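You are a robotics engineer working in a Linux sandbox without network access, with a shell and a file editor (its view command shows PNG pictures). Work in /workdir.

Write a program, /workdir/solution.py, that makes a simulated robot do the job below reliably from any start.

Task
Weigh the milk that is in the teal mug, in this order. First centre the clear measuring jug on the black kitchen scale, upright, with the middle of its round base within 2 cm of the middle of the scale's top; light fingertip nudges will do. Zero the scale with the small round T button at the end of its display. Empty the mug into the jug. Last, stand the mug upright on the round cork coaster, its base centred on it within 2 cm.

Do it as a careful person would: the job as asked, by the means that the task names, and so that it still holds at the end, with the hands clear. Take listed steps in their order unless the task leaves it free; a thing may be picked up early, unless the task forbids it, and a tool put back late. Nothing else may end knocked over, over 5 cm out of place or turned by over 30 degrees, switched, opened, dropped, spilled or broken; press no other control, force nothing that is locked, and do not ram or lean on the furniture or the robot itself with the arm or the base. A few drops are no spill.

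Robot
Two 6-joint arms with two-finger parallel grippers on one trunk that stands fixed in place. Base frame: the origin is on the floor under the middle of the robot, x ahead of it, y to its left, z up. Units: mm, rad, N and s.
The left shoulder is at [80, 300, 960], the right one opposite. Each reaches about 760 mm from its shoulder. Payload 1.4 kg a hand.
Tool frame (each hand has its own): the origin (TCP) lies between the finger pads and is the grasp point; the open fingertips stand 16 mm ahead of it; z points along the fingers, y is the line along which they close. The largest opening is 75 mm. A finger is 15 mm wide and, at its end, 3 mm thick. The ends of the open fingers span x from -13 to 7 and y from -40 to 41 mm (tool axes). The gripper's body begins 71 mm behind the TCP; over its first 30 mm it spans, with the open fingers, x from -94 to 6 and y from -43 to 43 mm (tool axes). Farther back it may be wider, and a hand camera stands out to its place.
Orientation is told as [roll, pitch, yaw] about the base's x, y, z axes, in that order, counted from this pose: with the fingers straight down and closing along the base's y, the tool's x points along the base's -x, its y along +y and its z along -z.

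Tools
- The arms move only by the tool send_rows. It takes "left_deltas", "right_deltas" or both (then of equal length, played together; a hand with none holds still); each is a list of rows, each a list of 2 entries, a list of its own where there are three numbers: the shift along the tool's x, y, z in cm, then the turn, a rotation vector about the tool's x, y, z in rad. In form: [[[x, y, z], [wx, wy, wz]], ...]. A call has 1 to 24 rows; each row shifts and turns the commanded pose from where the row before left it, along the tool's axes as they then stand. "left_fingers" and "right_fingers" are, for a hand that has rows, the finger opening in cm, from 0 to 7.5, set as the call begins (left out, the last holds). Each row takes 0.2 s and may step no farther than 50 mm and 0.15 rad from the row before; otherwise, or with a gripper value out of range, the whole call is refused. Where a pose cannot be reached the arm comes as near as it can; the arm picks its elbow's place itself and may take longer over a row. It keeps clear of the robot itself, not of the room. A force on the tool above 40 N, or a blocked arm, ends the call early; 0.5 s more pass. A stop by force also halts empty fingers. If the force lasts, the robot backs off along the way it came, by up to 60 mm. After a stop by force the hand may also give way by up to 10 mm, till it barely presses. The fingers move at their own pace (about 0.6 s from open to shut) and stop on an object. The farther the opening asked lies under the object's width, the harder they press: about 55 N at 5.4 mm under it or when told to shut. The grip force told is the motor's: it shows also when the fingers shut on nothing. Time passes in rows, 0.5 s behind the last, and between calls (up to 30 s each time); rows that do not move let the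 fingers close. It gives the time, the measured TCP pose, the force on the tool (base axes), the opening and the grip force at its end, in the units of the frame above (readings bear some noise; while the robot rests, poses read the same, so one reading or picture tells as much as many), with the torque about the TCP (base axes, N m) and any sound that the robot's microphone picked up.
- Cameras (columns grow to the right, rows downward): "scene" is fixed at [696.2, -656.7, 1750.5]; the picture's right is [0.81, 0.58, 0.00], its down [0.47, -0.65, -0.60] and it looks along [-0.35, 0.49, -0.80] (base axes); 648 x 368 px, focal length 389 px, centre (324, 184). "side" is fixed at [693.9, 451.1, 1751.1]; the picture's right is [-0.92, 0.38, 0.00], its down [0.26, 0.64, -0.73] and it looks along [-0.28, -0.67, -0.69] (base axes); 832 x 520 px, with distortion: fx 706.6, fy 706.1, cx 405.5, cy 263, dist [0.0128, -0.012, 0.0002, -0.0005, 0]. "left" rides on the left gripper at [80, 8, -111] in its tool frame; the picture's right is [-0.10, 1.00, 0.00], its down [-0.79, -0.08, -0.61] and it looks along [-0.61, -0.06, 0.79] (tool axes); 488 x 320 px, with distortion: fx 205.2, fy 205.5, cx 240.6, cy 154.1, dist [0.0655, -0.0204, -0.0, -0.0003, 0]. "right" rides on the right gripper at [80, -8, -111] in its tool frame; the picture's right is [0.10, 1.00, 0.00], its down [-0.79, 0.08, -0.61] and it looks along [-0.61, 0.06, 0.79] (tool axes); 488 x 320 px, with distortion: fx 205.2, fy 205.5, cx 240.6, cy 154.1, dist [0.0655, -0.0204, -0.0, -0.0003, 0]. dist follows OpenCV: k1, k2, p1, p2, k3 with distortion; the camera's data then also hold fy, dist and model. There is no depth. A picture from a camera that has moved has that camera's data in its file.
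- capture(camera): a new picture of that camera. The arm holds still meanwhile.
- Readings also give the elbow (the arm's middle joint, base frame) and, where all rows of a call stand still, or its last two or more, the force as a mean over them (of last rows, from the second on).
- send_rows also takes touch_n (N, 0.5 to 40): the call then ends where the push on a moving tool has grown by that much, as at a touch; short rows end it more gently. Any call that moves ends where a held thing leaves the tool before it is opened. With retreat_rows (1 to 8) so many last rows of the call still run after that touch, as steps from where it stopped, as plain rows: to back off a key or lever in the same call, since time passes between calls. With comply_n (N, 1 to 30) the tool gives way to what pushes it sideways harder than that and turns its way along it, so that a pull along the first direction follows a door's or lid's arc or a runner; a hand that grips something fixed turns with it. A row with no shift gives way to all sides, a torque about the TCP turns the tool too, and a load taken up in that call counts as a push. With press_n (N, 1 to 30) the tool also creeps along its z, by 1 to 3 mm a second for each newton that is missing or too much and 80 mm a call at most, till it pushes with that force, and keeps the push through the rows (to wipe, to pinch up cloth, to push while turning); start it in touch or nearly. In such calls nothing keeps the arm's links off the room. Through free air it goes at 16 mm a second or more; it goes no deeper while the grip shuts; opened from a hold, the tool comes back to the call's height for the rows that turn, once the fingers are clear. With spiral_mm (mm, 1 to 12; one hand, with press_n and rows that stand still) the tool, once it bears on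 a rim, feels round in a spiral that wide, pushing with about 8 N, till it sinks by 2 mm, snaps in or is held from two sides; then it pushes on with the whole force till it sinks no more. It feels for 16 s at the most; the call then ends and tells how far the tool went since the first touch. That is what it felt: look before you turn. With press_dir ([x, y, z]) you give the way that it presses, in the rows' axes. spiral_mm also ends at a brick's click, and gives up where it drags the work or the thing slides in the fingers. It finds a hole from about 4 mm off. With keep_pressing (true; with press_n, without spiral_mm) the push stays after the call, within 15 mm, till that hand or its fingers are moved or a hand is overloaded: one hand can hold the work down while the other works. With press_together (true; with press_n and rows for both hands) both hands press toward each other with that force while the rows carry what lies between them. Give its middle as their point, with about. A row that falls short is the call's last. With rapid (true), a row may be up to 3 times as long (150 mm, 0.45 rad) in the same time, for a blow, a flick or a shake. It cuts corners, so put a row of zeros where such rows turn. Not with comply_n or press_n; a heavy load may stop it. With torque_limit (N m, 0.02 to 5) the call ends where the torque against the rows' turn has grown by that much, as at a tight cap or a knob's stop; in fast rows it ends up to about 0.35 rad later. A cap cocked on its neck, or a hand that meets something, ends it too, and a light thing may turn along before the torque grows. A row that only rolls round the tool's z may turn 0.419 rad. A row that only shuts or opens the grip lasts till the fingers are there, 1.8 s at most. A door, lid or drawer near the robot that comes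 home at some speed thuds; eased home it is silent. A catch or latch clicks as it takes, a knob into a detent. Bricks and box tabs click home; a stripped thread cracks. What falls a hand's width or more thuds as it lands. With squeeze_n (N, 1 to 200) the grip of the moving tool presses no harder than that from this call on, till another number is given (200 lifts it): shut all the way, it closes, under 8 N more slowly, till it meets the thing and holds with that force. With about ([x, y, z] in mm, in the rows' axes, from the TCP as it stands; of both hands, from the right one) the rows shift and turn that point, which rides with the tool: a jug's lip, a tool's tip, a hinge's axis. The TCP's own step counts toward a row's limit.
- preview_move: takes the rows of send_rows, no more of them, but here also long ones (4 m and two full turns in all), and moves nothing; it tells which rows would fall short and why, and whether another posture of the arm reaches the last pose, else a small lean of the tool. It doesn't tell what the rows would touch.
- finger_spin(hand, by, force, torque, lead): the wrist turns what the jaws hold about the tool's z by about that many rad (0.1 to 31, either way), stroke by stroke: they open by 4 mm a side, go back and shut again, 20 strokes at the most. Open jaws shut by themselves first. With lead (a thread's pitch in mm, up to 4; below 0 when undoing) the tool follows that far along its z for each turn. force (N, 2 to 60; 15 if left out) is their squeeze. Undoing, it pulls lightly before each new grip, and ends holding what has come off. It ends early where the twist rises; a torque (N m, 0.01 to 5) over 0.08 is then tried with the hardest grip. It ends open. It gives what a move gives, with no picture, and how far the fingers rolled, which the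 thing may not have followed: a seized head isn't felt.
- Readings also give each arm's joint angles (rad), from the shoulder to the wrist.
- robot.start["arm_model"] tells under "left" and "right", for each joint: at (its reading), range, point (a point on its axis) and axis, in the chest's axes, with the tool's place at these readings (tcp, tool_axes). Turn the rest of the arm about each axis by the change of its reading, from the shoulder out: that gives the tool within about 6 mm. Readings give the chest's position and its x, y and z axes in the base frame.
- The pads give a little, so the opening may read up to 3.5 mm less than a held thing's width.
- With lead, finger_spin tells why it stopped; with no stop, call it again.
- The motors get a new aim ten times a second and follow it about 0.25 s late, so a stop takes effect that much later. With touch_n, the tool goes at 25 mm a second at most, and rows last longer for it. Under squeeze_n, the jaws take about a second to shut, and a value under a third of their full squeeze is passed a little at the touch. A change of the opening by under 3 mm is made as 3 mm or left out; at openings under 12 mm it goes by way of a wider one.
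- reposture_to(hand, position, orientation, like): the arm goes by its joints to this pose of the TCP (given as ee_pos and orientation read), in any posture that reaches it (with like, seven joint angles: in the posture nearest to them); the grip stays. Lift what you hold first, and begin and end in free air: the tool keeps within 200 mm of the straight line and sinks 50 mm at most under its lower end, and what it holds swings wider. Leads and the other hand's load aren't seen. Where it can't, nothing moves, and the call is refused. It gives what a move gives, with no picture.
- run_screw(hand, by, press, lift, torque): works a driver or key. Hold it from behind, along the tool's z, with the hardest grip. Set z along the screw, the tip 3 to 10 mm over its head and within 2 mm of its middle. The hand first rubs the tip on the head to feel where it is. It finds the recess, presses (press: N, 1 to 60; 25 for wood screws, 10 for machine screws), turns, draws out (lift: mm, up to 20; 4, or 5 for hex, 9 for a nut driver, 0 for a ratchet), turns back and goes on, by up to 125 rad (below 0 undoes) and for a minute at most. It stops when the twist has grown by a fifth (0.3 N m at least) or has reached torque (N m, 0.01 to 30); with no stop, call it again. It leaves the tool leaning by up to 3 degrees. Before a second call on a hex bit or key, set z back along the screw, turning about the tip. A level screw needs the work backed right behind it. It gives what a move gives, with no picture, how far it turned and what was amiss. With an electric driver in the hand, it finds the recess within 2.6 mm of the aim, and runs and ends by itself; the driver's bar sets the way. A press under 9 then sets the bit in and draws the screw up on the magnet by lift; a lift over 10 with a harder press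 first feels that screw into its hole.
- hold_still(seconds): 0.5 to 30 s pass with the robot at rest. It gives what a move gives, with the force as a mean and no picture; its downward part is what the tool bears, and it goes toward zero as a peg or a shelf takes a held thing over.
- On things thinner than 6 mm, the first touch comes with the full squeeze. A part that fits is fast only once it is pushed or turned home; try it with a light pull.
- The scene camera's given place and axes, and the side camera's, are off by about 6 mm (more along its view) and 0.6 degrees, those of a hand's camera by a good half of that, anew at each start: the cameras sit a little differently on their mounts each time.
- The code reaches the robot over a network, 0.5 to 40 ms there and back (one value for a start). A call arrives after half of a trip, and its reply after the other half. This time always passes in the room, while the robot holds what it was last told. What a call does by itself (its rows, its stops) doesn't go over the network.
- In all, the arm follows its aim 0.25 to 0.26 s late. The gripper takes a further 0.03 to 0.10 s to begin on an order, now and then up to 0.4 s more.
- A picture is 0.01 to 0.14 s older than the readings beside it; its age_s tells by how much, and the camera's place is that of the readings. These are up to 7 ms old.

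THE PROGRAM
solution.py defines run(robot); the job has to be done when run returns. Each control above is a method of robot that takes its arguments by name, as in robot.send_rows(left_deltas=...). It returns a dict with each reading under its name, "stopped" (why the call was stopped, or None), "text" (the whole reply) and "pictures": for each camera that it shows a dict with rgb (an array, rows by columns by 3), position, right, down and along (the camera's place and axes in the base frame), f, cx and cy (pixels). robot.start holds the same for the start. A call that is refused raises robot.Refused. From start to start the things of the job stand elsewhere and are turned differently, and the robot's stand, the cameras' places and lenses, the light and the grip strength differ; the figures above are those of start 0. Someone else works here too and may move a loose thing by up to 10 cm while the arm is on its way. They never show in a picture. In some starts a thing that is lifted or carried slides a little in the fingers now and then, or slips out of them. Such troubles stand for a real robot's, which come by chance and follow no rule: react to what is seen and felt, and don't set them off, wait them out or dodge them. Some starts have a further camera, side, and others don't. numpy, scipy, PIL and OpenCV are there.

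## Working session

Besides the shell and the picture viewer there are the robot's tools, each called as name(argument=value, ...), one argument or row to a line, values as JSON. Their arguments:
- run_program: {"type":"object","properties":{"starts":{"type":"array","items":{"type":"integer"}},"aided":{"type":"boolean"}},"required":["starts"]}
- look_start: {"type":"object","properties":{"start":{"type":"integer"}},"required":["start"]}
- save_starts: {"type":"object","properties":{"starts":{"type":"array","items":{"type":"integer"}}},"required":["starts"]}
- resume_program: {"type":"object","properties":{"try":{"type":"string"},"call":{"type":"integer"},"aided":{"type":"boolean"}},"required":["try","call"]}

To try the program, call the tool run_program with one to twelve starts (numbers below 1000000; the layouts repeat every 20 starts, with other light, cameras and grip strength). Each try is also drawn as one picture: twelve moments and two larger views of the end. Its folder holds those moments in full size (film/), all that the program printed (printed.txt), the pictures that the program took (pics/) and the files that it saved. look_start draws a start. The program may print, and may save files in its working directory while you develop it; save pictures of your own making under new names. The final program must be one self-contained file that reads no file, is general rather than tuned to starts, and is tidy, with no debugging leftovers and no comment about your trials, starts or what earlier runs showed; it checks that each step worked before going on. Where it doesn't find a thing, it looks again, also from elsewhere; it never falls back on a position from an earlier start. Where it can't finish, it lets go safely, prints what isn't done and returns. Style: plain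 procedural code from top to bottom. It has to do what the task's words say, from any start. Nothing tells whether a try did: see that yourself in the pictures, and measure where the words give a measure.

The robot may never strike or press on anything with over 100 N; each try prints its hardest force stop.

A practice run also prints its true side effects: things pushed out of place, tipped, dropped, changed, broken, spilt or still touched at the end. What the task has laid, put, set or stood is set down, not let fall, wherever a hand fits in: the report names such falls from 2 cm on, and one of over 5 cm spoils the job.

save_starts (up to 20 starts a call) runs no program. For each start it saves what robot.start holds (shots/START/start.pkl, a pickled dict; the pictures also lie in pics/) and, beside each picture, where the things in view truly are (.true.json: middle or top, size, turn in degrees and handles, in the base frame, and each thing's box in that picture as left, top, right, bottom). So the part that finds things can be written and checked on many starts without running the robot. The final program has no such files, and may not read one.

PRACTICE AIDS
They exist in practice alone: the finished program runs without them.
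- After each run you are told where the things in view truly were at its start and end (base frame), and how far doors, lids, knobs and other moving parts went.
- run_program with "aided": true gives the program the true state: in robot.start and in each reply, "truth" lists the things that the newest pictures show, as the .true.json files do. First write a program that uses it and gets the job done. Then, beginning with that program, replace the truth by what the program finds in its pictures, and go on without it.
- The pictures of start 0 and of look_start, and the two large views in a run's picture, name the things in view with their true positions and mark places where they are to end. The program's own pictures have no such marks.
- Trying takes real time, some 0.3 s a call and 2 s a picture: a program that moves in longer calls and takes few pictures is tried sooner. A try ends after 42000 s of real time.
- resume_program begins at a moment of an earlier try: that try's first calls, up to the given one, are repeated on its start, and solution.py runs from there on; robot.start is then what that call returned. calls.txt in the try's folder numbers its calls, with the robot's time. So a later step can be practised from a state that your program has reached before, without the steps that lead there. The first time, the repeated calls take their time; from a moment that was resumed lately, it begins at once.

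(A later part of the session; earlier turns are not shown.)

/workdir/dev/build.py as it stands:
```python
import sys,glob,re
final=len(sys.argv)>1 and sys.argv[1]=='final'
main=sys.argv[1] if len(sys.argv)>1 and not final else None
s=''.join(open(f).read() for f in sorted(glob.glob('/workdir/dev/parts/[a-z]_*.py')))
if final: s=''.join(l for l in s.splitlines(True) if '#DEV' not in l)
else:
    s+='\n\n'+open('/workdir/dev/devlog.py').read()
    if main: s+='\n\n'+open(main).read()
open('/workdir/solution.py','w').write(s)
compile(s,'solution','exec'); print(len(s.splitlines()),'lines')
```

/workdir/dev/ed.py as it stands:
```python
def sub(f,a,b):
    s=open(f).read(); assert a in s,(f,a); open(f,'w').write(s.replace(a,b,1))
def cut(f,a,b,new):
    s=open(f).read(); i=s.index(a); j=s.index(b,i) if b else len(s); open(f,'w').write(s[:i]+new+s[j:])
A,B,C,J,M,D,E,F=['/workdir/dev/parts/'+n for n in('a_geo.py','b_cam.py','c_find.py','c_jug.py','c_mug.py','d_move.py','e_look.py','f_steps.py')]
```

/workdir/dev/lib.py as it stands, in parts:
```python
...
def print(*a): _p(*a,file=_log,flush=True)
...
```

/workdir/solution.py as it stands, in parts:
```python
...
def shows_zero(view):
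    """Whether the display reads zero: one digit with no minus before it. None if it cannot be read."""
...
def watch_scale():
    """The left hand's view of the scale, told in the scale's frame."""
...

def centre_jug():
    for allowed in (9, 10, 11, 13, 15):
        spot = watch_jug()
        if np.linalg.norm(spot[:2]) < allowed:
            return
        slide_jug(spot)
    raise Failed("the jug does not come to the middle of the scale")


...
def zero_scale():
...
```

View /tmp/a.png

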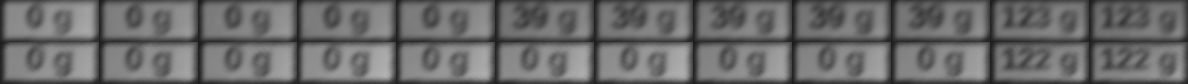

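```bash
cd /workdir/dev && cat > /tmp/e.py <<'EOF'
from ed import *
sub(F,'''            centre_jug()
            zero_scale()
''','''            centre_jug()
            if shows_zero(watch_scale()):  # with some milk in the jug, a new zero would lose its weight
                zero_scale()
''')
EOF
PYTHONPATH=. python /tmp/e.py && python build.py final && cp ../solution.py final_v3.py && awk 'length>120{print FILENAME": "FNR}' ../solution.py; grep -n "DEV\|dev_\|[^.]log(\|tag(\|truth\|open(\|digits_shown" ../solution.py; python - <<'EOF'
import ast,builtins
t=ast.parse(open('/workdir/solution.py').read())
names=[n for n in ast.walk(t) if isinstance(n,ast.Name)]
defs={n.name for n in ast.walk(t) if isinstance(n,(ast.FunctionDef,ast.ClassDef))}|{n.id for n in names if isinstance(n.ctx,ast.Store)}|{a.arg for a in ast.walk(t) if isinstance(a,ast.arg)}|{h.name for h in ast.walk(t) if isinstance(h,ast.ExceptHandler)}|{'cv2','np','Rotation'}
used={n.id for n in names if isinstance(n.ctx,ast.Load)}
print('undefined',used-defs-set(dir(builtins)),'unused',defs-used)
EOF
diff final_v2.py final_v3.py | grep '^>' | cut -c3-
```

```text
1465 lines
undefined set() unused {'run', '_'}
POUR = [(30, 36, 115), (45, 12, 88), (60, 0, 67), (75, -5, 49), (90, -5, 36), (107, -5, 34)]
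def writing(number):
    """A rough, blurred picture of a number with its unit as the display centres them, at 1 mm a pixel."""
    ink, widths = np.zeros((21, 55), np.float32), [7 if sign == "-" else 11.4 for sign in number + "g"]
    middles = np.cumsum(widths) - np.divide(widths, 2) + 7.6 * (np.arange(len(widths)) == len(number))
    for sign, x in zip(number + "g", middles + 27 - (sum(widths) + 8.6) / 2):
        y, axes = {"-": (9, (2, 0)), "g": (11, (4, 6))}.get(sign, (7, (4, 7)))
        cv2.ellipse(ink, (round(x), y), axes, 0, 0, 360, 1, 2)
    return cv2.GaussianBlur(ink, (0, 0), 2)


def shows_zero(view):
    """Whether the display reads zero: one digit with no minus before it. None if it cannot be read."""
    spots = lattice(np.arange(10, -11, -1), np.arange(27, -28, -1), [SCALE_TOP])
    shading = np.linalg.qr(np.c_[spots, spots[:, :2] ** 2])[0]

    def pattern(values):
        values = values - shading @ (values @ shading)
        return values / (np.linalg.norm(values) + 1e-6)

    seen = [pattern(-sample(view["light"], project(view, spots + shift)))
            for shift in lattice(DISPLAY[0] + np.arange(-2, 3), [-1, 0, 1], [0])]
    fits = [np.max(seen @ pattern(writing(number).ravel())) for number in ("0", "-0", "00", "-00", "000", "-000")]
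    return None if max(fits) < 0.3 else bool(np.argmax(fits) == 0)
def press_button(aside):
    """Presses the T button that far off its middle, ever harder till it clicks; returns whether it did."""
    scale = see_scale()
    button = about_z(scale["yaw"]) @ (BUTTON + [*aside, 0])
    ways = ([fingertip_pose(scale, button + rise * UP, scale["yaw"] + az, pitch) for rise in (22, 0)]
            for pitch in (44, 38, 50) for az in (20, 5, 35, -10))
    way = first_possible("right", ways, 0, 4, ["scale", "left hand"])
    if way is None:
        raise Failed("the T button is out of reach")
    above, on = way
    travel("right", above, 0, within=4)
    state["heard"] = ""
    for push in (4, 12, 22, 36):
        if "click" not in state["heard"]:
            move("right", led([shifted(on, -7 * UP)], push * np.array([-0.2, 0, -0.52, 0, 0.66, 0])), step=7)
    move("right", [shifted(above, 15 * UP)], step=15)
    travel("right", scale_viewpoint("right", scale), 75)
    return "click" in state["heard"]


    for aside in ((-5, 0), (-9, 0), (-5, -8), (-5, 8), (2, 0), (-15, 0)):
        clicked = press_button(aside)
        zero = shows_zero(watch_scale())
        if zero or (zero is None and clicked):
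def tip(way):
    """Tips the mug along the way and lets it drain. Also after a stop, it comes back upright by the same way."""
    try:
        go("right", way[2:3], tries=1, step=12, turn=0.05)  # what it misses by is made up for while it tips on
        tipping = [led([pose], share * state["sag"])[0] for pose, share in zip(way[3:], (1, 0.85, 0.65, 0.6))]
        move("right", tipping, step=15, turn=0.05)
        state["sag"] *= 0.6
        act("hold_still", seconds=3)
        state["emptied"] = True
    finally:
        reached = np.argmax([np.trace(axes.T @ tool("right")[1]) for _, axes in way])
        go("right", way[reached::-1], within=10, step=20, turn=0.11)


    """Brings the held mug over the jug, by what the cameras see of both, and empties it."""
    state["carrying"] = False
    tip(pour_way(jug, *plan))
            if shows_zero(watch_scale()):  # with some milk in the jug, a new zero would lose its weight
                zero_scale()
    if shows_zero(watch_scale()):
```

run_program(
  starts=[130,131,132,133,134,135,136,137,138,139],
)

```text
start 130: the program ran to its end; ended at 218 s after 203 calls; force stops 0; side effects: none; picture: runs/043_start130/film.png
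truly, at the start (base frame, mm): measuring jug middle [688.0, -30.0, 1010.0], turned 90.0 degrees; kitchen scale middle [650.0, 0.0, 929.0], turned -90.0 degrees; kitchen scale tare button middle [564.0, -55.0, 939.0], slid to -0.0 (shut 0.0, open 2.0); mug middle [700.0, -359.0, 968.0], turned 90.0 degrees; coaster middle [523.0, -317.0, 923.0], turned 133.0 degrees; linen cabinet top drawer middle [732.0, -410.0, 774.0], slid to 0.0 (shut 0.0, open 385.0); baking cabinet drawer middle [732.0, 435.0, 774.0], slid to 0.0 (shut 0.0, open 385.0); jerky pouch middle [615.0, -655.0, 1020.0], turned -180.0 degrees
truly, at the end (base frame, mm): measuring jug middle [649.0, 17.0, 1010.0], turned 78.0 degrees; kitchen scale middle [650.0, 0.0, 929.0], turned -90.0 degrees; kitchen scale tare button middle [564.0, -55.0, 939.0], slid to -0.0 (shut 0.0, open 2.0); mug middle [476.0, -316.0, 975.0], turned 177.0 degrees; coaster middle [488.0, -313.0, 923.0], turned 133.0 degrees; sponge middle [810.0, 110.0, 934.0]
truly, parts that move: kitchen scale tare button slides from 0 (shut) to 2 (open) mm: -0 at the start, -0 to 0.6 on the way, -0 at the end; linen cabinet top drawer slides from 0 (shut) to 385 (open) mm: 0 at the start, 0 to 0 on the way, 0 at the end; baking cabinet drawer slides from 0 (shut) to 385 (open) mm: 0 at the start, 0 to 0 on the way, 0 at the end
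Trying again: the mug has slipped in the fingers.

start 131: the program ran to its end; ended at 157 s after 145 calls; force stops 0; side effects: none; picture: runs/043_start131/film.png
truly, at the start (base frame, mm): measuring jug middle [538.0, -80.0, 1010.0], turned 90.0 degrees; kitchen scale middle [500.0, -50.0, 929.0], turned -90.0 degrees; kitchen scale tare button middle [414.0, -105.0, 939.0], slid to -0.0 (shut 0.0, open 2.0); mug middle [614.0, -324.0, 968.0], turned 90.0 degrees; coaster middle [509.0, -286.0, 923.0], turned 92.0 degrees; jerky pouch middle [465.0, -705.0, 1020.0], turned -180.0 degrees; mints pouch middle [450.0, -750.0, 1017.0], turned -180.0 degrees; wooden catch-all bowl middle [465.0, -750.0, 970.0], turned 90.0 degrees; baking cabinet drawer middle [582.0, 385.0, 774.0], slid to 0.0 (shut 0.0, open 385.0); trail mix pouch middle [485.0, -795.0, 1035.0], turned -180.0 degrees; linen cabinet top drawer middle [582.0, -460.0, 774.0], slid to 0.0 (shut 0.0, open 385.0); sponge middle [660.0, 60.0, 934.0]
truly, at the end (base frame, mm): measuring jug middle [498.0, -33.0, 1010.0], turned 99.0 degrees; kitchen scale middle [500.0, -50.0, 929.0], turned -90.0 degrees; kitchen scale tare button middle [414.0, -105.0, 939.0], slid to -0.0 (shut 0.0, open 2.0); mug middle [485.0, -283.0, 975.0], turned 170.0 degrees; coaster middle [510.0, -286.0, 923.0], turned 92.0 degrees; sponge middle [660.0, 60.0, 934.0]; linen cabinet top drawer middle [582.0, -460.0, 774.0], slid to 0.0 (shut 0.0, open 385.0); jerky pouch middle [465.0, -705.0, 1020.0], turned -180.0 degrees
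truly, parts that move: kitchen scale tare button slides from 0 (shut) to 2 (open) mm: -0 at the start, -0 to 1.6 on the way, -0 at the end; baking cabinet drawer slides from 0 (shut) to 385 (open) mm: 0 at the start, 0 to 0 on the way, 0 at the end; linen cabinet top drawer slides from 0 (shut) to 385 (open) mm: 0 at the start, 0 to 0 on the way, 0 at the end

start 132: the program ran to its end; ended at 149 s after 133 calls; force stops 0; side effects: none; picture: runs/043_start132/film.png
truly, at the start (base frame, mm): measuring jug middle [538.0, -80.0, 1010.0], turned 90.0 degrees; kitchen scale middle [500.0, -50.0, 929.0], turned -90.0 degrees; kitchen scale tare button middle [414.0, -105.0, 939.0], slid to -0.0 (shut 0.0, open 2.0); mug middle [536.0, -385.0, 968.0], turned 90.0 degrees; coaster middle [464.0, -541.0, 923.0], turned 103.0 degrees; jerky pouch middle [465.0, -705.0, 1020.0], turned -180.0 degrees; mints pouch middle [450.0, -750.0, 1017.0], turned -180.0 degrees; wooden catch-all bowl middle [465.0, -750.0, 970.0], turned 90.0 degrees; baking cabinet drawer middle [582.0, 385.0, 774.0], slid to 0.0 (shut 0.0, open 385.0); trail mix pouch middle [485.0, -795.0, 1035.0], turned -180.0 degrees; linen cabinet top drawer middle [582.0, -460.0, 774.0], slid to 0.0 (shut 0.0, open 385.0); sponge middle [660.0, 60.0, 934.0]
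truly, at the end (base frame, mm): measuring jug middle [496.0, -36.0, 1010.0], turned 102.0 degrees; kitchen scale middle [500.0, -50.0, 929.0], turned -90.0 degrees; kitchen scale tare button middle [414.0, -105.0, 939.0], slid to -0.0 (shut 0.0, open 2.0); mug middle [454.0, -534.0, 975.0], turned 146.0 degrees; coaster middle [464.0, -541.0, 923.0], turned 103.0 degrees; jerky pouch middle [465.0, -705.0, 1020.0], turned -180.0 degrees; mints pouch middle [450.0, -750.0, 1017.0], turned -180.0 degrees; sponge middle [660.0, 60.0, 934.0]; wooden catch-all bowl middle [465.0, -750.0, 970.0], turned 90.0 degrees; trail mix pouch middle [485.0, -795.0, 1035.0], turned -180.0 degrees; linen cabinet top drawer middle [582.0, -460.0, 774.0], slid to 0.0 (shut 0.0, open 385.0); spoon middle [771.0, -40.0, 923.0], turned 98.0 degrees
truly, parts that move: kitchen scale tare button slides from 0 (shut) to 2 (open) mm: -0 at the start, -0 to 1.1 on the way, -0 at the end; baking cabinet drawer slides from 0 (shut) to 385 (open) mm: 0 at the start, 0 to 0 on the way, 0 at the end; linen cabinet top drawer slides from 0 (shut) to 385 (open) mm: 0 at the start, 0 to 0 on the way, 0 at the end

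start 133: the program ran to its end; ended at 156 s after 138 calls; force stops 0; side effects: none; picture: runs/043_start133/film.png
truly, at the start (base frame, mm): measuring jug middle [538.0, -80.0, 1010.0], turned 90.0 degrees; kitchen scale middle [500.0, -50.0, 929.0], turned -90.0 degrees; kitchen scale tare button middle [414.0, -105.0, 939.0], slid to -0.0 (shut 0.0, open 2.0); mug middle [655.0, -327.0, 968.0], turned 90.0 degrees; coaster middle [516.0, -420.0, 923.0], turned -158.0 degrees; jerky pouch middle [465.0, -705.0, 1020.0], turned -180.0 degrees; mints pouch middle [450.0, -750.0, 1017.0], turned -180.0 degrees; wooden catch-all bowl middle [465.0, -750.0, 970.0], turned 90.0 degrees; baking cabinet drawer middle [582.0, 385.0, 774.0], slid to 0.0 (shut 0.0, open 385.0); trail mix pouch middle [485.0, -795.0, 1035.0], turned -180.0 degrees; linen cabinet top drawer middle [582.0, -460.0, 774.0], slid to 0.0 (shut 0.0, open 385.0); sponge middle [660.0, 60.0, 934.0]
truly, at the end (base frame, mm): measuring jug middle [496.0, -35.0, 1010.0], turned 102.0 degrees; kitchen scale middle [500.0, -50.0, 929.0], turned -90.0 degrees; kitchen scale tare button middle [414.0, -105.0, 939.0], slid to -0.0 (shut 0.0, open 2.0); mug middle [498.0, -419.0, 975.0], turned 165.0 degrees; coaster middle [516.0, -420.0, 923.0], turned -158.0 degrees; jerky pouch middle [465.0, -705.0, 1020.0], turned -180.0 degrees; sponge middle [660.0, 60.0, 934.0]; mints pouch middle [450.0, -750.0, 1017.0], turned -180.0 degrees; linen cabinet top drawer middle [582.0, -460.0, 774.0], slid to 0.0 (shut 0.0, open 385.0); wooden catch-all bowl middle [465.0, -750.0, 970.0], turned 90.0 degrees; trail mix pouch middle [485.0, -795.0, 1035.0], turned -180.0 degrees
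truly, parts that move: kitchen scale tare button slides from 0 (shut) to 2 (open) mm: -0 at the start, -0 to 0.9 on the way, -0 at the end; baking cabinet drawer slides from 0 (shut) to 385 (open) mm: 0 at the start, 0 to 0 on the way, 0 at the end; linen cabinet top drawer slides from 0 (shut) to 385 (open) mm: 0 at the start, 0 to 0 on the way, 0 at the end

start 134: the program ran to its end; ended at 155 s after 141 calls; force stops 0; side effects: none; picture: runs/043_start134/film.png
truly, at the start (base frame, mm): measuring jug middle [538.0, -80.0, 1010.0], turned 90.0 degrees; kitchen scale middle [500.0, -50.0, 929.0], turned -90.0 degrees; kitchen scale tare button middle [414.0, -105.0, 939.0], slid to -0.0 (shut 0.0, open 2.0); mug middle [603.0, -310.0, 968.0], turned 90.0 degrees; coaster middle [499.0, -453.0, 923.0], turned -128.0 degrees; jerky pouch middle [465.0, -705.0, 1020.0], turned -180.0 degrees; mints pouch middle [450.0, -750.0, 1017.0], turned -180.0 degrees; wooden catch-all bowl middle [465.0, -750.0, 970.0], turned 90.0 degrees; baking cabinet drawer middle [582.0, 385.0, 774.0], slid to 0.0 (shut 0.0, open 385.0); trail mix pouch middle [485.0, -795.0, 1035.0], turned -180.0 degrees; linen cabinet top drawer middle [582.0, -460.0, 774.0], slid to 0.0 (shut 0.0, open 385.0); sponge middle [660.0, 60.0, 934.0]
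truly, at the end (base frame, mm): measuring jug middle [499.0, -33.0, 1010.0], turned 100.0 degrees; kitchen scale middle [500.0, -50.0, 929.0], turned -90.0 degrees; kitchen scale tare button middle [414.0, -105.0, 939.0], slid to -0.0 (shut 0.0, open 2.0); mug middle [472.0, -446.0, 975.0], turned 161.0 degrees; coaster middle [499.0, -453.0, 923.0], turned -128.0 degrees; jerky pouch middle [465.0, -705.0, 1020.0], turned -180.0 degrees; sponge middle [660.0, 60.0, 934.0]; mints pouch middle [450.0, -750.0, 1017.0], turned -180.0 degrees; wooden catch-all bowl middle [465.0, -750.0, 970.0], turned 90.0 degrees; linen cabinet top drawer middle [582.0, -460.0, 774.0], slid to 0.0 (shut 0.0, open 385.0); trail mix pouch middle [485.0, -795.0, 1035.0], turned -180.0 degrees
truly, parts that move: kitchen scale tare button slides from 0 (shut) to 2 (open) mm: -0 at the start, -0 to 0.6 on the way, -0 at the end; baking cabinet drawer slides from 0 (shut) to 385 (open) mm: 0 at the start, 0 to 0 on the way, 0 at the end; linen cabinet top drawer slides from 0 (shut) to 385 (open) mm: 0 at the start, 0 to 0 on the way, 0 at the end

start 135: the program ran to its end; ended at 162 s after 139 calls; force stops 0; side effects: none; picture: runs/043_start135/film.png
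truly, at the start (base frame, mm): measuring jug middle [538.0, -180.0, 1010.0], turned 90.0 degrees; kitchen scale middle [500.0, -150.0, 929.0], turned -90.0 degrees; kitchen scale tare button middle [414.0, -205.0, 939.0], slid to -0.0 (shut 0.0, open 2.0); mug middle [540.0, -464.0, 968.0], turned 90.0 degrees; coaster middle [396.0, -468.0, 923.0], turned -121.0 degrees; baking cabinet drawer middle [582.0, 285.0, 774.0], slid to 0.0 (shut 0.0, open 385.0); jerky pouch middle [465.0, -805.0, 1020.0], turned -180.0 degrees; mints pouch middle [450.0, -850.0, 1017.0], turned -180.0 degrees; linen cabinet top drawer middle [582.0, -560.0, 774.0], slid to 0.0 (shut 0.0, open 385.0)
truly, at the end (base frame, mm): measuring jug middle [498.0, -134.0, 1010.0], turned 98.0 degrees; kitchen scale middle [500.0, -150.0, 929.0], turned -90.0 degrees; kitchen scale tare button middle [414.0, -205.0, 939.0], slid to -0.0 (shut 0.0, open 2.0); mug middle [381.0, -464.0, 975.0], turned 155.0 degrees; coaster middle [396.0, -468.0, 923.0], turned -121.0 degrees; sponge middle [660.0, -40.0, 934.0]
truly, parts that move: kitchen scale tare button slides from 0 (shut) to 2 (open) mm: -0 at the start, -0 to 1.6 on the way, -0 at the end; baking cabinet drawer slides from 0 (shut) to 385 (open) mm: 0 at the start, 0 to 0 on the way, 0 at the end; linen cabinet top drawer slides from 0 (shut) to 385 (open) mm: 0 at the start, 0 to 0 on the way, 0 at the end

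start 136: the program ran to its end; ended at 150 s after 133 calls; force stops 0; side effects: none; picture: runs/043_start136/film.png
truly, at the start (base frame, mm): measuring jug middle [538.0, -30.0, 1010.0], turned 90.0 degrees; kitchen scale middle [500.0, 0.0, 929.0], turned -90.0 degrees; kitchen scale tare button middle [414.0, -55.0, 939.0], slid to -0.0 (shut 0.0, open 2.0); mug middle [536.0, -258.0, 968.0], turned 90.0 degrees; coaster middle [538.0, -434.0, 923.0], turned -46.0 degrees; jerky pouch middle [465.0, -655.0, 1020.0], turned -180.0 degrees; mints pouch middle [450.0, -700.0, 1017.0], turned -180.0 degrees; wooden catch-all bowl middle [465.0, -700.0, 970.0], turned 90.0 degrees; trail mix pouch middle [485.0, -745.0, 1035.0], turned -180.0 degrees; baking cabinet drawer middle [582.0, 435.0, 774.0], slid to 0.0 (shut 0.0, open 385.0); sponge middle [660.0, 110.0, 934.0]; linen cabinet top drawer middle [582.0, -410.0, 774.0], slid to 0.0 (shut 0.0, open 385.0)
truly, at the end (base frame, mm): measuring jug middle [503.0, 12.0, 1010.0], turned 102.0 degrees; kitchen scale middle [500.0, 0.0, 929.0], turned -90.0 degrees; kitchen scale tare button middle [414.0, -55.0, 939.0], slid to -0.0 (shut 0.0, open 2.0); mug middle [530.0, -429.0, 975.0], turned 166.0 degrees; coaster middle [539.0, -434.0, 923.0], turned -46.0 degrees; jerky pouch middle [465.0, -655.0, 1020.0], turned -180.0 degrees; mints pouch middle [450.0, -700.0, 1017.0], turned -180.0 degrees; wooden catch-all bowl middle [465.0, -700.0, 970.0], turned 90.0 degrees; sponge middle [660.0, 110.0, 934.0]; trail mix pouch middle [485.0, -745.0, 1035.0], turned -180.0 degrees; linen cabinet top drawer middle [582.0, -410.0, 774.0], slid to 0.0 (shut 0.0, open 385.0)
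truly, parts that move: kitchen scale tare button slides from 0 (shut) to 2 (open) mm: -0 at the start, -0 to -0 on the way, -0 at the end; baking cabinet drawer slides from 0 (shut) to 385 (open) mm: 0 at the start, 0 to 0 on the way, 0 at the end; linen cabinet top drawer slides from 0 (shut) to 385 (open) mm: 0 at the start, 0 to 0 on the way, 0 at the end

start 137: the program ran to its end; ended at 106 s after 89 calls; force stops 0; side effects: lake mug tipped; spilled 119 ml or g; something was spilt; picture: runs/043_start137/film.png
truly, at the start (base frame, mm): measuring jug middle [538.0, -80.0, 1010.0], turned 90.0 degrees; kitchen scale middle [500.0, -50.0, 929.0], turned -90.0 degrees; kitchen scale tare button middle [414.0, -105.0, 939.0], slid to -0.0 (shut 0.0, open 2.0); mug middle [598.0, -307.0, 968.0], turned 90.0 degrees; coaster middle [580.0, -496.0, 923.0], turned -68.0 degrees; jerky pouch middle [465.0, -705.0, 1020.0], turned -180.0 degrees; mints pouch middle [450.0, -750.0, 1017.0], turned -180.0 degrees; wooden catch-all bowl middle [465.0, -750.0, 970.0], turned 90.0 degrees; baking cabinet drawer middle [582.0, 385.0, 774.0], slid to 0.0 (shut 0.0, open 385.0); trail mix pouch middle [485.0, -795.0, 1035.0], turned -180.0 degrees; linen cabinet top drawer middle [582.0, -460.0, 774.0], slid to 0.0 (shut 0.0, open 385.0); sponge middle [660.0, 60.0, 934.0]
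truly, at the end (base frame, mm): measuring jug middle [492.0, -35.0, 1010.0], turned 105.0 degrees; kitchen scale middle [500.0, -50.0, 929.0], turned -90.0 degrees; kitchen scale tare button middle [414.0, -105.0, 939.0], slid to -0.0 (shut 0.0, open 2.0); mug middle [473.0, -351.0, 950.0], turned 125.0 degrees; coaster middle [580.0, -496.0, 923.0], turned -68.0 degrees; sponge middle [660.0, 60.0, 934.0]; linen cabinet top drawer middle [582.0, -460.0, 774.0], slid to 0.0 (shut 0.0, open 385.0); jerky pouch middle [465.0, -705.0, 1020.0], turned -180.0 degrees; bowl middle [750.0, -180.0, 951.0], turned 90.0 degrees
truly, parts that move: kitchen scale tare button slides from 0 (shut) to 2 (open) mm: -0 at the start, -0 to 0.7 on the way, -0 at the end; baking cabinet drawer slides from 0 (shut) to 385 (open) mm: 0 at the start, 0 to 0 on the way, 0 at the end; linen cabinet top drawer slides from 0 (shut) to 385 (open) mm: 0 at the start, 0 to 0 on the way, 0 at the end
Trying again: the right arm was stopped: stopped in row 2 (right hand): the held thing left the tool; the commanded pose is now the measured one.
Not done: empty the mug into the jug; stand the mug on the coaster; check that the jug is still centred (the mug has slipped out of the fingers and fallen over).

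start 138: the program ran to its end; ended at 181 s after 156 calls; force stops 0; side effects: none; picture: runs/043_start138/film.png
truly, at the start (base frame, mm): measuring jug middle [588.0, -80.0, 1010.0], turned 90.0 degrees; kitchen scale middle [550.0, -50.0, 929.0], turned -90.0 degrees; kitchen scale tare button middle [464.0, -105.0, 939.0], slid to -0.0 (shut 0.0, open 2.0); mug middle [539.0, -274.0, 968.0], turned 90.0 degrees; coaster middle [477.0, -454.0, 923.0], turned -67.0 degrees; baking cabinet drawer middle [632.0, 385.0, 774.0], slid to 0.0 (shut 0.0, open 385.0); linen cabinet top drawer middle [632.0, -460.0, 774.0], slid to 0.0 (shut 0.0, open 385.0)
truly, at the end (base frame, mm): measuring jug middle [546.0, -36.0, 1010.0], turned 106.0 degrees; kitchen scale middle [550.0, -50.0, 929.0], turned -90.0 degrees; kitchen scale tare button middle [464.0, -105.0, 939.0], slid to -0.0 (shut 0.0, open 2.0); mug middle [462.0, -448.0, 975.0], turned 160.0 degrees; coaster middle [477.0, -454.0, 923.0], turned -67.0 degrees; sponge middle [710.0, 60.0, 934.0]; jerky pouch middle [515.0, -705.0, 1020.0], turned -180.0 degrees; mints pouch middle [500.0, -750.0, 1017.0], turned -180.0 degrees; wooden catch-all bowl middle [515.0, -750.0, 970.0], turned 90.0 degrees; linen cabinet top drawer middle [632.0, -460.0, 774.0], slid to 0.0 (shut 0.0, open 385.0)
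truly, parts that move: kitchen scale tare button slides from 0 (shut) to 2 (open) mm: -0 at the start, -0 to 1.4 on the way, -0 at the end; baking cabinet drawer slides from 0 (shut) to 385 (open) mm: 0 at the start, 0 to 0 on the way, 0 at the end; linen cabinet top drawer slides from 0 (shut) to 385 (open) mm: 0 at the start, 0 to 0 on the way, 0 at the end

start 139: the program ran to its end; ended at 208 s after 229 calls; force stops 0; side effects: none; picture: runs/043_start139/film.png
truly, at the start (base frame, mm): measuring jug middle [538.0, -80.0, 1010.0], turned 90.0 degrees; kitchen scale middle [500.0, -50.0, 929.0], turned -90.0 degrees; kitchen scale tare button middle [414.0, -105.0, 939.0], slid to -0.0 (shut 0.0, open 2.0); mug middle [532.0, -267.0, 968.0], turned 90.0 degrees; coaster middle [550.0, -430.0, 923.0], turned -93.0 degrees; jerky pouch middle [465.0, -705.0, 1020.0], turned -180.0 degrees; mints pouch middle [450.0, -750.0, 1017.0], turned -180.0 degrees; wooden catch-all bowl middle [465.0, -750.0, 970.0], turned 90.0 degrees; baking cabinet drawer middle [582.0, 385.0, 774.0], slid to 0.0 (shut 0.0, open 385.0); trail mix pouch middle [485.0, -795.0, 1035.0], turned -180.0 degrees; linen cabinet top drawer middle [582.0, -460.0, 774.0], slid to 0.0 (shut 0.0, open 385.0); sponge middle [660.0, 60.0, 934.0]
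truly, at the end (base frame, mm): measuring jug middle [495.0, -34.0, 1010.0], turned 100.0 degrees; kitchen scale middle [500.0, -50.0, 929.0], turned -90.0 degrees; kitchen scale tare button middle [414.0, -105.0, 939.0], slid to -0.0 (shut 0.0, open 2.0); mug middle [557.0, -453.0, 975.0], turned 168.0 degrees; coaster middle [550.0, -430.0, 923.0], turned -93.0 degrees; jerky pouch middle [465.0, -705.0, 1020.0], turned -180.0 degrees; mints pouch middle [450.0, -750.0, 1017.0], turned -180.0 degrees; sponge middle [660.0, 60.0, 934.0]; wooden catch-all bowl middle [465.0, -750.0, 970.0], turned 90.0 degrees; linen cabinet top drawer middle [582.0, -460.0, 774.0], slid to 0.0 (shut 0.0, open 385.0); trail mix pouch middle [485.0, -795.0, 1035.0], turned -180.0 degrees
truly, parts that move: kitchen scale tare button slides from 0 (shut) to 2 (open) mm: -0 at the start, -0 to 1.4 on the way, -0 at the end; baking cabinet drawer slides from 0 (shut) to 385 (open) mm: 0 at the start, 0 to 0 on the way, 0 at the end; linen cabinet top drawer slides from 0 (shut) to 385 (open) mm: 0 at the start, 0 to 0 on the way, 0 at the end
Not done: stand the mug on the coaster; check that the jug is still centred (the mug does not come to the middle of the coaster).
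```

```bash
cd /workdir; ls; ls runs | tail -30; ls runs/043_start139; cat runs/043_start139/printed.txt; wc -l solution.py
```

```text
crop.py
dev
mont.py
pics
runs
shots
solution.py
start0
tab.py
037_start117
037_start118
037_start119
038_start120
038_start121
038_start122
038_start123
038_start124
038_start125
038_start126
038_start127
038_start128
038_start129
039_start104
039_start122
040_start122
041_start106
041_start122
042_start106
042_start122
043_start130
043_start131
043_start132
043_start133
043_start134
043_start135
043_start136
043_start137
043_start138
043_start139
calls.txt
film
film.png
pics
printed.txt
solution.py
Not done: stand the mug on the coaster; check that the jug is still centred (the mug does not come to the middle of the coaster).
1465 solution.py
```

```bash
cd /workdir; cat dev/parts/f_steps.py
```

```text
# ---------------------------------------------------------------- the steps

def rim_pinch(thing, radius, height, az, side, pitch, roll=0):
    """The hand's pose with one finger inside a rim and one outside, to the left (side 1) or right of its middle."""
    ahead = min(20, 10 / np.tan(np.radians(pitch)))
    point = radius * level(az + 90 * side) + ahead * level(az) + (height - 20) * UP
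    return fingertip_pose(thing, point, az, pitch, roll)


def over_rim(pinch):
    """The pose above a rim pinch. The fingers lie a little flatter there, which saves reach."""
    place, axes = pinch
    flatter = rotation(np.radians(-6) * level(azimuth(axes[:, 2]) + 90)) @ axes
    return place + 47 * UP + (axes - flatter) @ TIP, flatter


def backed(pose, distance, rise):
    """The pose drawn back level from where its fingers point, and raised."""
    return shifted(pose, rise * UP - distance * level(azimuth(pose[1][:, 2])))


def leave_rim():
    """Takes the open fingers up out of a rim and back."""
    above = over_rim(tool("right"))
    go("right", [above], within=8, step=20)
    move("right", [backed(above, 100, 0)])


def slide_jug(spot):
    """Pinches the jug's rim and slides it to the scale's middle, while the left hand's camera watches."""
    tag("slide jug")  #DEV
    yaw = jug_yaw(spot)
    scale = see_scale()
    jug = state["things"]["jug"]
    jug.update(origin=scale["origin"] + axes_of(scale) @ spot, tilt=scale["tilt"], yaw=yaw)
    options, to_middle = [], -about_z(scale["yaw"]) @ (spot * [1, 1, 0])
    for rank, (az, side) in enumerate((az, side) for az in (45, 55, 35, 20, 5, -10) for side in (1, -1)):
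        apart = np.abs(wrap(az + 80 * side - yaw))
        for pitch in (45, 38, 32, 27, 23, 19, 15, 11):
            pinch = rim_pinch(jug, JUG_RIM_R, JUG_H, az, side, pitch, -4 * side)
            way = [shifted(over_rim(pinch), 5 * UP), pinch]
            room = min(0.3, joint_room("right", way + [shifted(pose, to_middle) for pose in way]))
            if room > 0.06:
                options.append((min(apart, 195 - apart, 30) - rank + pitch / 5 + 50 * room, az, pinch))
            if room == 0.3:
                break
    if not options:
        raise Failed("the jug is out of reach")
    _, az, pinch = max(options, key=lambda option: option[0])
    log("   jug yaw", yaw, "az", az, "pitch", np.degrees(np.arcsin(-pinch[1][2, 2])))  #DEV
    travel("right", backed(over_rim(pinch), 90, 3), 52)
    go("right", [over_rim(pinch)])
    if np.linalg.norm(watch_jug(spot, 110) - spot) < 14:
        go("right", [pinch], step=15)
        if grip("right", 0, 25) > 1:
            spot = watch_jug(spot, 25)
            for lift in (3, 0, 0):
                shift = -about_z(scale["yaw"]) @ (spot * [1, 1, 0])
                if np.linalg.norm(shift) < 4:
                    break
                go("right", [shifted(tool("right"), shift + lift * UP)], step=9)
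                spot = watch_jug((0, 0), 20 + np.linalg.norm(shift) / 2)
        grip("right", 45)
        leave_rim()
    else:
        move("right", [backed(tool("right"), 100, 0)])
    travel("right", scale_viewpoint("right", scale), 75)


def centre_jug():
    for allowed in (9, 10, 11, 13, 15):
        spot = watch_jug()
        if np.linalg.norm(spot[:2]) < allowed:
            return
        slide_jug(spot)
    raise Failed("the jug does not come to the middle of the scale")


def jug_is_off(allowed):
    return np.linalg.norm(watch_jug()[:2]) > allowed


def press_button(aside):
    """Presses the T button that far off its middle, ever harder till it clicks; returns whether it did."""
    tag("tare")  #DEV
    scale = see_scale()
    button = about_z(scale["yaw"]) @ (BUTTON + [*aside, 0])
    ways = ([fingertip_pose(scale, button + rise * UP, scale["yaw"] + az, pitch) for rise in (22, 0)]
            for pitch in (44, 38, 50) for az in (20, 5, 35, -10))
    way = first_possible("right", ways, 0, 4, ["scale", "left hand"])
    if way is None:
        raise Failed("the T button is out of reach")
    above, on = way
    travel("right", above, 0, within=4)
    state["heard"] = ""
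    for push in (4, 12, 22, 36):
        if "click" not in state["heard"]:
            move("right", led([shifted(on, -7 * UP)], push * np.array([-0.2, 0, -0.52, 0, 0.66, 0])), step=7)
            dev_press(push)  #DEV
    move("right", [shifted(above, 15 * UP)], step=15)
    travel("right", scale_viewpoint("right", scale), 75)
    return "click" in state["heard"]


def zero_scale():
    for aside in ((-5, 0), (-9, 0), (-5, -8), (-5, 8), (2, 0), (-15, 0)):
        clicked = press_button(aside)
        zero = shows_zero(watch_scale())
        if zero or (zero is None and clicked):
            return
    raise Failed("the display does not go to zero")


def handle_grasp(mug, yaw, pitch):
    """The hand's pose with the mug's handle between the fingers, their tips close to its wall."""
    return fingertip_pose(mug, (MUG_R + 7) * level(yaw) + 44 * UP, yaw + 180, pitch)


def plan_turn(mug):
    """The rim pinch and the angle by which the right hand can best turn the handle toward its shoulder."""
    need = wrap(bearing_of(mug) + 180 - mug["yaw"])
    sense, options = np.sign(need), []
    for side in (-1, 1):
        for pitch in (42, 35, 28):
            for first in sense * np.arange(-40, 11, 10):
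                turns = sense * np.arange(0, min(abs(need) + 5, 41 - sense * first), 10)
                pinches = [rim_pinch(mug, MUG_R - 2.5, MUG_H, first + turn, side, pitch) for turn in turns]
                angle, room = 0, clearance("right", pinches[:1], 36, ["mug"])
                for turn, pinch in zip(turns, pinches):
                    if not possible("right", [shifted(pinch, 48 * UP), pinch], 36, 18, ["mug", "mug handle"]):
                        break
                    angle = turn
                if angle and room > 3:
                    merit = abs(angle) + pitch / 4 - abs(first + angle / 2) / 10 + 2.5 * min(room, 18)
                    options.append((merit, first, side, pitch, angle))
                    if room > 18:
                        break
    if not options:
        raise Failed("the mug cannot be turned so that its handle is within reach")
    return max(options)[1:]


def see_mug(viewpoint):
    """The mug with its yaw, seen from the right hand."""
    expected = state["things"].get("mug", {}).get("yaw")
    mug = inspect("right", "mug", viewpoint)
    mug["yaw"] = mug_yaw(mug, expected)
    log("   mug yaw", mug["yaw"], "true", true("mug"))  #DEV
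    return mug


def mug_viewpoint(mug, preferred=()):
    """A free pose before the mug, from a preferred direction or else from about the shoulder's."""
    mug, azimuths = dict(mug, tilt=np.eye(3)), [*preferred, *(bearing_of(mug) + np.array([0, -15, 15, -30]))]
    choices = ([fingertip_pose(mug, (MUG_H + 22) * UP - back * level(az), az, pitch)]
               for az in azimuths for back in (115, 95) for pitch in (42, 35, 50, 28))
    poses = first_possible("right", choices, 75, 15)
    return poses and poses[0]


def turn_mug(mug):
    """Pinches the mug's rim and turns it on the spot."""
    tag("turn mug")  #DEV
    az, side, pitch, angle = plan_turn(mug)
    log("   plan", az, side, pitch, angle)  #DEV
    before = mug
    mug = see_mug(lambda thing: mug_viewpoint(thing, (az, az / 2)))
    if np.linalg.norm((mug["origin"] - before["origin"])[:2]) > 30 or abs(wrap(mug["yaw"] - before["yaw"])) > 25:
        return
    way = [rim_pinch(mug, MUG_R - 2.5, MUG_H, az + turn, side, pitch) for turn in np.linspace(0, angle, 9)]
    above = shifted(way[0], 45 * UP)
    go("right", [backed(above, 80, 5), above], fingers=36)
    go("right", [way[0]], step=15)
    if grip("right", 0, 25) > 1:
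        move("right", [shifted(pose, 5 * UP) for pose in way[1:]], turn=0.07)
        mug["yaw"] += angle
    log("   turned", true("mug"))  #DEV
    grip("right", 36)
    leave_rim()


def take_mug():
    """Turns the mug till its handle is within reach, and lifts it by the handle."""
    for _ in range(8):
        if state["held"]:
            return
        tag("take mug")  #DEV
        mug = see_mug(mug_viewpoint)
        if state["dropped"] and mug["score"] < 0.55:
            raise Failed("the mug has slipped out of the fingers and fallen over")
        grasp = handle_grasp(mug, mug["yaw"], GRASP_PITCH)
        way = [backed(grasp, 70, 25), grasp, shifted(grasp, 60 * UP)]
        if not possible("right", way, 50, 12, ["mug", "mug handle", "counter"]):
            turn_mug(mug)
            continue
        yaw = mug["yaw"]
        mug = see_mug(lambda thing: backed(handle_grasp(dict(thing, tilt=np.eye(3)), yaw, GRASP_PITCH), 70, 25))
        if abs(wrap(mug["yaw"] - yaw)) > 20:
            continue
        grasp = handle_grasp(mug, mug["yaw"], GRASP_PITCH)
        go("right", [backed(grasp, 45, 4)], fingers=50)
        go("right", [grasp], step=15)
        log("   at handle", true("mug"))  #DEV
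        if 3 < grip("right", 0) < 25:
            state["held"] = (mug["origin"] - grasp[0]) @ grasp[1], grasp[1].T @ axes_of(mug)
            state["sag"], state["home"] = np.array([0.0, 0, 6, 0, -12, 0]), state["things"].pop("mug")
            state["holds"], state["carrying"] = [state["held"]], True
            go("right", [shifted(grasp, 40 * UP)], within=8)
            log("   lifted", true("mug"))  #DEV
        else:
            grip("right", 50)
            move("right", [backed(tool("right"), 70, 10)])
    raise Failed("the mug cannot be taken by its handle")


def holding(origin, axes):
    """The hand's pose that gives the held mug this origin and these axes."""
    own = axes @ state["held"][1].T
    return origin - own @ state["held"][0], own


def pour_way(jug, az, lip, ahead):
    """The hand's poses as the mug comes over the jug and tips over a lip that many degrees left of the fingers.

    While it is full it tips by some degrees more ahead, which eases the load on the wrist.
    """
    rim, upright = jug + JUG_H * UP, about_z(az + 180)
    way = [holding(rim + 25 * UP - 100 * level(az) - 50 * level(az + lip), upright)]
    for tilt, back, above in POUR:
        side = lip - ahead * np.clip((90 - tilt) / 45, 0, 1)
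        axes = rotation(np.cross(UP, level(az + side)) * np.radians(tilt)) @ upright
        own_lip = MUG_R * level(180 + side) + MUG_H * UP
        way.append(holding(rim + above * UP - back * level(az + side / 2) - axes @ own_lip, axes))
    return way


def pour_room(way, sag):
    """How clear of the things, and how clear of the joints' limits, the hand stays there and back."""
    poses = between(way[0], way, 50, 0.3)
    clear = clearance("right", poses, 10)
    return clear, joint_room("right", led(poses, sag) + led(poses[::-1], 0.55 * sag)) if clear > 3 else -1


def plan_pour(jug):
    """The way of pouring that leaves the joints the most room, with as much in hand for the sag as can be had."""
    for share in (1.25, 0.8, 0.3):
        options, sag = [], share * state["sag"]
        for az, lip in lattice(np.arange(-10, 71, 10), [75, 90, 105]):
            clear, room = pour_room(pour_way(jug, az, lip, 0), sag)
            if room > 0.03:
                merit = min(room, 0.2) + min(clear, 25) / 100 - abs(lip - 85) / 300 - abs(az - 35) / 1000
                options.append((merit, az, lip, clear))
        if options:
            _, az, lip, needed = max(options)
            for ahead in (35, 25, 15, 0):
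                clear, room = pour_room(pour_way(jug, az, lip, ahead), 1.2 * sag)
                if ahead == 0 or (clear > min(needed, 20) - 2 and room > 0.08):
                    log("   pour", share, az, lip, ahead, clear, room)  #DEV
                    return az, lip, ahead
    raise Failed("the jug is out of reach for pouring")


def check_jug():
    """Where the jug stands, if it is still in the middle of the scale."""
    if jug_is_off(17):
        raise Stopped("the jug has been moved")
    return state["things"]["jug"]["origin"]


def tip(way):
    """Tips the mug along the way and lets it drain. Also after a stop, it comes back upright by the same way."""
    try:
        go("right", way[2:3], tries=1, step=12, turn=0.05)  # what it misses by is made up for while it tips on
        dev_lip(state["lip"])  #DEV
        tipping = [led([pose], share * state["sag"])[0] for pose, share in zip(way[3:], (1, 0.85, 0.65, 0.6))]
        move("right", tipping, step=15, turn=0.05)
        state["sag"] *= 0.6
        act("hold_still", seconds=3)
        state["emptied"] = True
    finally:
        look(state["fixed"][0]), dev_lip(state["lip"])  #DEV
        reached = np.argmax([np.trace(axes.T @ tool("right")[1]) for _, axes in way])
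        go("right", way[reached::-1], within=10, step=20, turn=0.11)


def pour():
    """Brings the held mug over the jug, by what the cameras see of both, and empties it."""
    tag("pour")  #DEV
    jug = check_jug()
    plan = plan_pour(jug)
    travel("right", pour_way(jug, *plan)[0])
    check_hold()
    error = reading_error()
    log("   error", error), dev_lip(plan[1])  #DEV
    go("right", pour_way(jug - error, *plan)[1:2], within=8, turn=0.07)
    check_hold()
    jug = check_jug() - reading_error()
    log("   error", state["things"]["jug"]["origin"] - jug), dev_lip(plan[1])  #DEV
    state["carrying"], state["lip"] = False, plan[1]  #DEV
    state["carrying"] = False
    tip(pour_way(jug, *plan))
    state["carrying"] = True


def empty_mug():
    if not state["emptied"]:
        if jug_is_off(15):
            centre_jug()
            if shows_zero(watch_scale()):  # with some milk in the jug, a new zero would lose its weight
                zero_scale()
        take_mug()
        pour()
    if shows_zero(watch_scale()):
        raise Failed("the scale shows no milk in the jug")


def upright(thing, az, rise):
    """The hand's pose that holds the mug over a thing, as upright as it can be with the hand nowhere below it."""
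    for lean in np.radians(np.arange(0, 31, 3)):
        place, axes = holding(MUG_R * np.sin(lean) * UP, about_z(az + 180) @ rotation([0, -lean, 0]))
        if (hand_points(10) @ axes.T + place)[:, 2].min() > 2:
            break
    return thing["origin"] + thing["tilt"] @ (place + rise * UP), thing["tilt"] @ axes


def standing_azimuth(thing):
    """A direction from which the hand can stand the mug on a thing."""
    for az in bearing_of(thing) + np.array([0, 15, -15, 30, -30, 45]):
        if possible("right", [upright(thing, az, rise) for rise in (50, COASTER_H)], 10, 12, ["counter"]):
            return az
    raise Failed("the place for the mug is out of reach")


def set_down(place):
    """Stands the mug on this place, lets go and draws back."""
    az, state["carrying"] = azimuth(tool("right")[1][:, 2]), False
    if np.linalg.norm(held_mug()[0] - place["origin"]) > 12:
        go("right", [upright(place, az, 18)], within=4, step=15)
    log("   over", true("mug"), true("coaster"))  #DEV
    on = upright(place, az, -2)
    move("right", led([shifted(on, -8 * UP)], state["sag"]) + [on], step=6)
    if np.linalg.norm(tool("right")[0] - on[0]) > 12:
        state["command"]["right"] = tool("right")
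        move("right", [on], step=6)
    log("   on", true("mug"))  #DEV
    state["held"] = None
    state["things"]["mug"] = dict(place, yaw=az + 180)
    grip("right", 50)
    move("right", [backed(on, 50, 6), backed(on, 80, 45)], step=20)
    log("   left", true("mug"))  #DEV


def put_back():
    """Stands the held mug where it was taken from."""
    home = state["home"]
    if np.linalg.norm((held_mug()[0] - home["origin"])[:2]) > 30:
        travel("right", upright(home, standing_azimuth(home), 40), step=20)
    set_down(home)


def coaster_viewpoint(coaster):
    """A pose from which the hand's camera sees the coaster beside the held mug."""
    coaster, az = dict(coaster, tilt=np.eye(3)), bearing_of(coaster)
    choices = ([fingertip_pose(coaster, 130 * UP - 95 * level(az) + aside * level(az + 90), az, pitch)]
               for aside in (105, -105, 75, -75, 0) for pitch in (50, 44))
    poses = first_possible("right", choices, 10, 25)
    return poses and poses[0]


def approach_coaster():
    """Brings the held mug before the coaster, and returns the place to stand it on.

    A wrist that droops shows as a lean of the coaster, and carries the mug too far. A coaster that
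    looks farther off from close by tells of a hand that hangs lower than it reads.
    """
    for _ in range(3):
        coaster = inspect("right", "coaster", coaster_viewpoint, None)
        az, top = standing_azimuth(coaster), coaster["origin"] + COASTER_H * UP
        travel("right", fingertip_pose(coaster, 104 * UP - 76 * level(az), az, 39), within=5)
        offset, votes = coaster_under([reframe(check_hold(), top, coaster["tilt"])])
        log("   coaster again", offset, votes)  #DEV
        sure = votes > 0.3 and np.linalg.norm(offset[:2]) < 25
        if sure:
            break
    (farther, aside, _), lean = sure * offset @ about_z(az), coaster["tilt"] @ UP @ level(az)
    return dict(coaster, origin=top + about_z(az) @ [5 + 250 * lean, aside, np.clip(farther, 0, 12)])


def stand_mug():
    """Stands the mug on the coaster, and moves it by what it is then seen to be off."""
    shift = None
    for allowed in (14, 15, 16, 17):
        take_mug()
        tag("stand")  #DEV
        check_hold()
        set_down(approach_coaster() if shift is None else dict(state["home"], origin=state["home"]["origin"] + shift))
        yaw = state["things"]["mug"]["yaw"]
        mug = inspect("right", "mug", lambda thing: mug_viewpoint(thing, [yaw - 180]))
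        mug["yaw"] = yaw
        offset, votes = coaster_under(mug_views(mug))
        log("   coaster under", offset, votes, true("mug") and true("coaster")[0] - true("mug")[0])  #DEV
        shift = offset * [1, 1, 0] if votes > 0.34 else None
        if shift is not None and np.linalg.norm(shift) < allowed:
            move("right", [backed(tool("right"), 50, 25)])
            return
    raise Failed("the mug does not come to the middle of the coaster")


def keep_jug_centred():
    if jug_is_off(16):
        centre_jug()


def let_go():
    """Frees the right hand: it stands the mug back where it still holds it, and else opens and lifts clear."""
    state["carrying"] = False
    if state["held"]:
        if grip("right", 0) > 3:
            see_hold(look("right"))
            put_back()
            state["command"]["right"] = tool("right")
            return
        yaw = azimuth(tool("right")[1][:, 2]) + 180
        state["things"]["mug"] = {"origin": held_mug()[0] * [1, 1, 0] + COUNTER * UP, "tilt": np.eye(3), "yaw": yaw}
        state["held"], state["dropped"], state["command"]["right"] = None, True, tool("right")
    grip("right", np.clip(gap_of("right"), 40, 75))
    leave_rim()


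def carry_out(step):
    """Runs a step, and runs it anew where a move is stopped or the mug slips."""
    for attempt in range(6):
        try:
            if attempt:
                let_go()
            return step()
        except Stopped as trouble:
            print(f"Trying again: {trouble}.")
    raise Failed("the arm keeps being stopped")


def raise_hands():
    """Brings hands that start low up above the counter's level, short of its edge."""
    for hand in HANDS:
        place, axes = tool(hand)
        if place[2] < COUNTER + 80:
            x = min(place[0], 310)
            move(hand, [(np.array([x, place[1], z]), axes) for z in (place[2], COUNTER + 110)])


def begin(robot):
    start = robot.start
    state.update(
        robot=robot, reading=dict(start), heard="",
        fixed=[camera for camera in ("side", "scene") if camera in start["pictures"]],
        arm={hand: arm_model(start, hand) for hand in HANDS},
        mount={hand: (np.zeros(3), 0) for hand in HANDS},  # each hand camera's shift on its mount, and how sure it is
        mismatch=np.zeros(3),  # from the left hand's readings to the right one's
        things={},
        held=None,  # the mug's origin and axes in the right hand's tool frame
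        carrying=False, dropped=False, emptied=False)
    state["command"] = {hand: tool(hand) for hand in HANDS}
    dev_begin(robot)  #DEV


def survey():
    raise_hands()
    for hand, name in (("left", "scale"), ("right", "mug"), ("right", "coaster")):
        locate(hand, name)


def run(robot):
    begin(robot)
    steps = [("find the things", survey), ("centre the jug on the scale", centre_jug), ("zero the scale", zero_scale),
             ("empty the mug into the jug", empty_mug), ("stand the mug on the coaster", stand_mug),
             ("check that the jug is still centred", keep_jug_centred)]
    try:
        while steps:
            carry_out(steps[0][1])
            del steps[0]
    except (Failed, robot.Refused) as trouble:
        print(f"Not done: {'; '.join(name for name, _ in steps)} ({trouble}).")
        try:
            let_go()
        except (Failed, robot.Refused) as trouble:
            print(f"The right hand stays where it is: {trouble}.")
```

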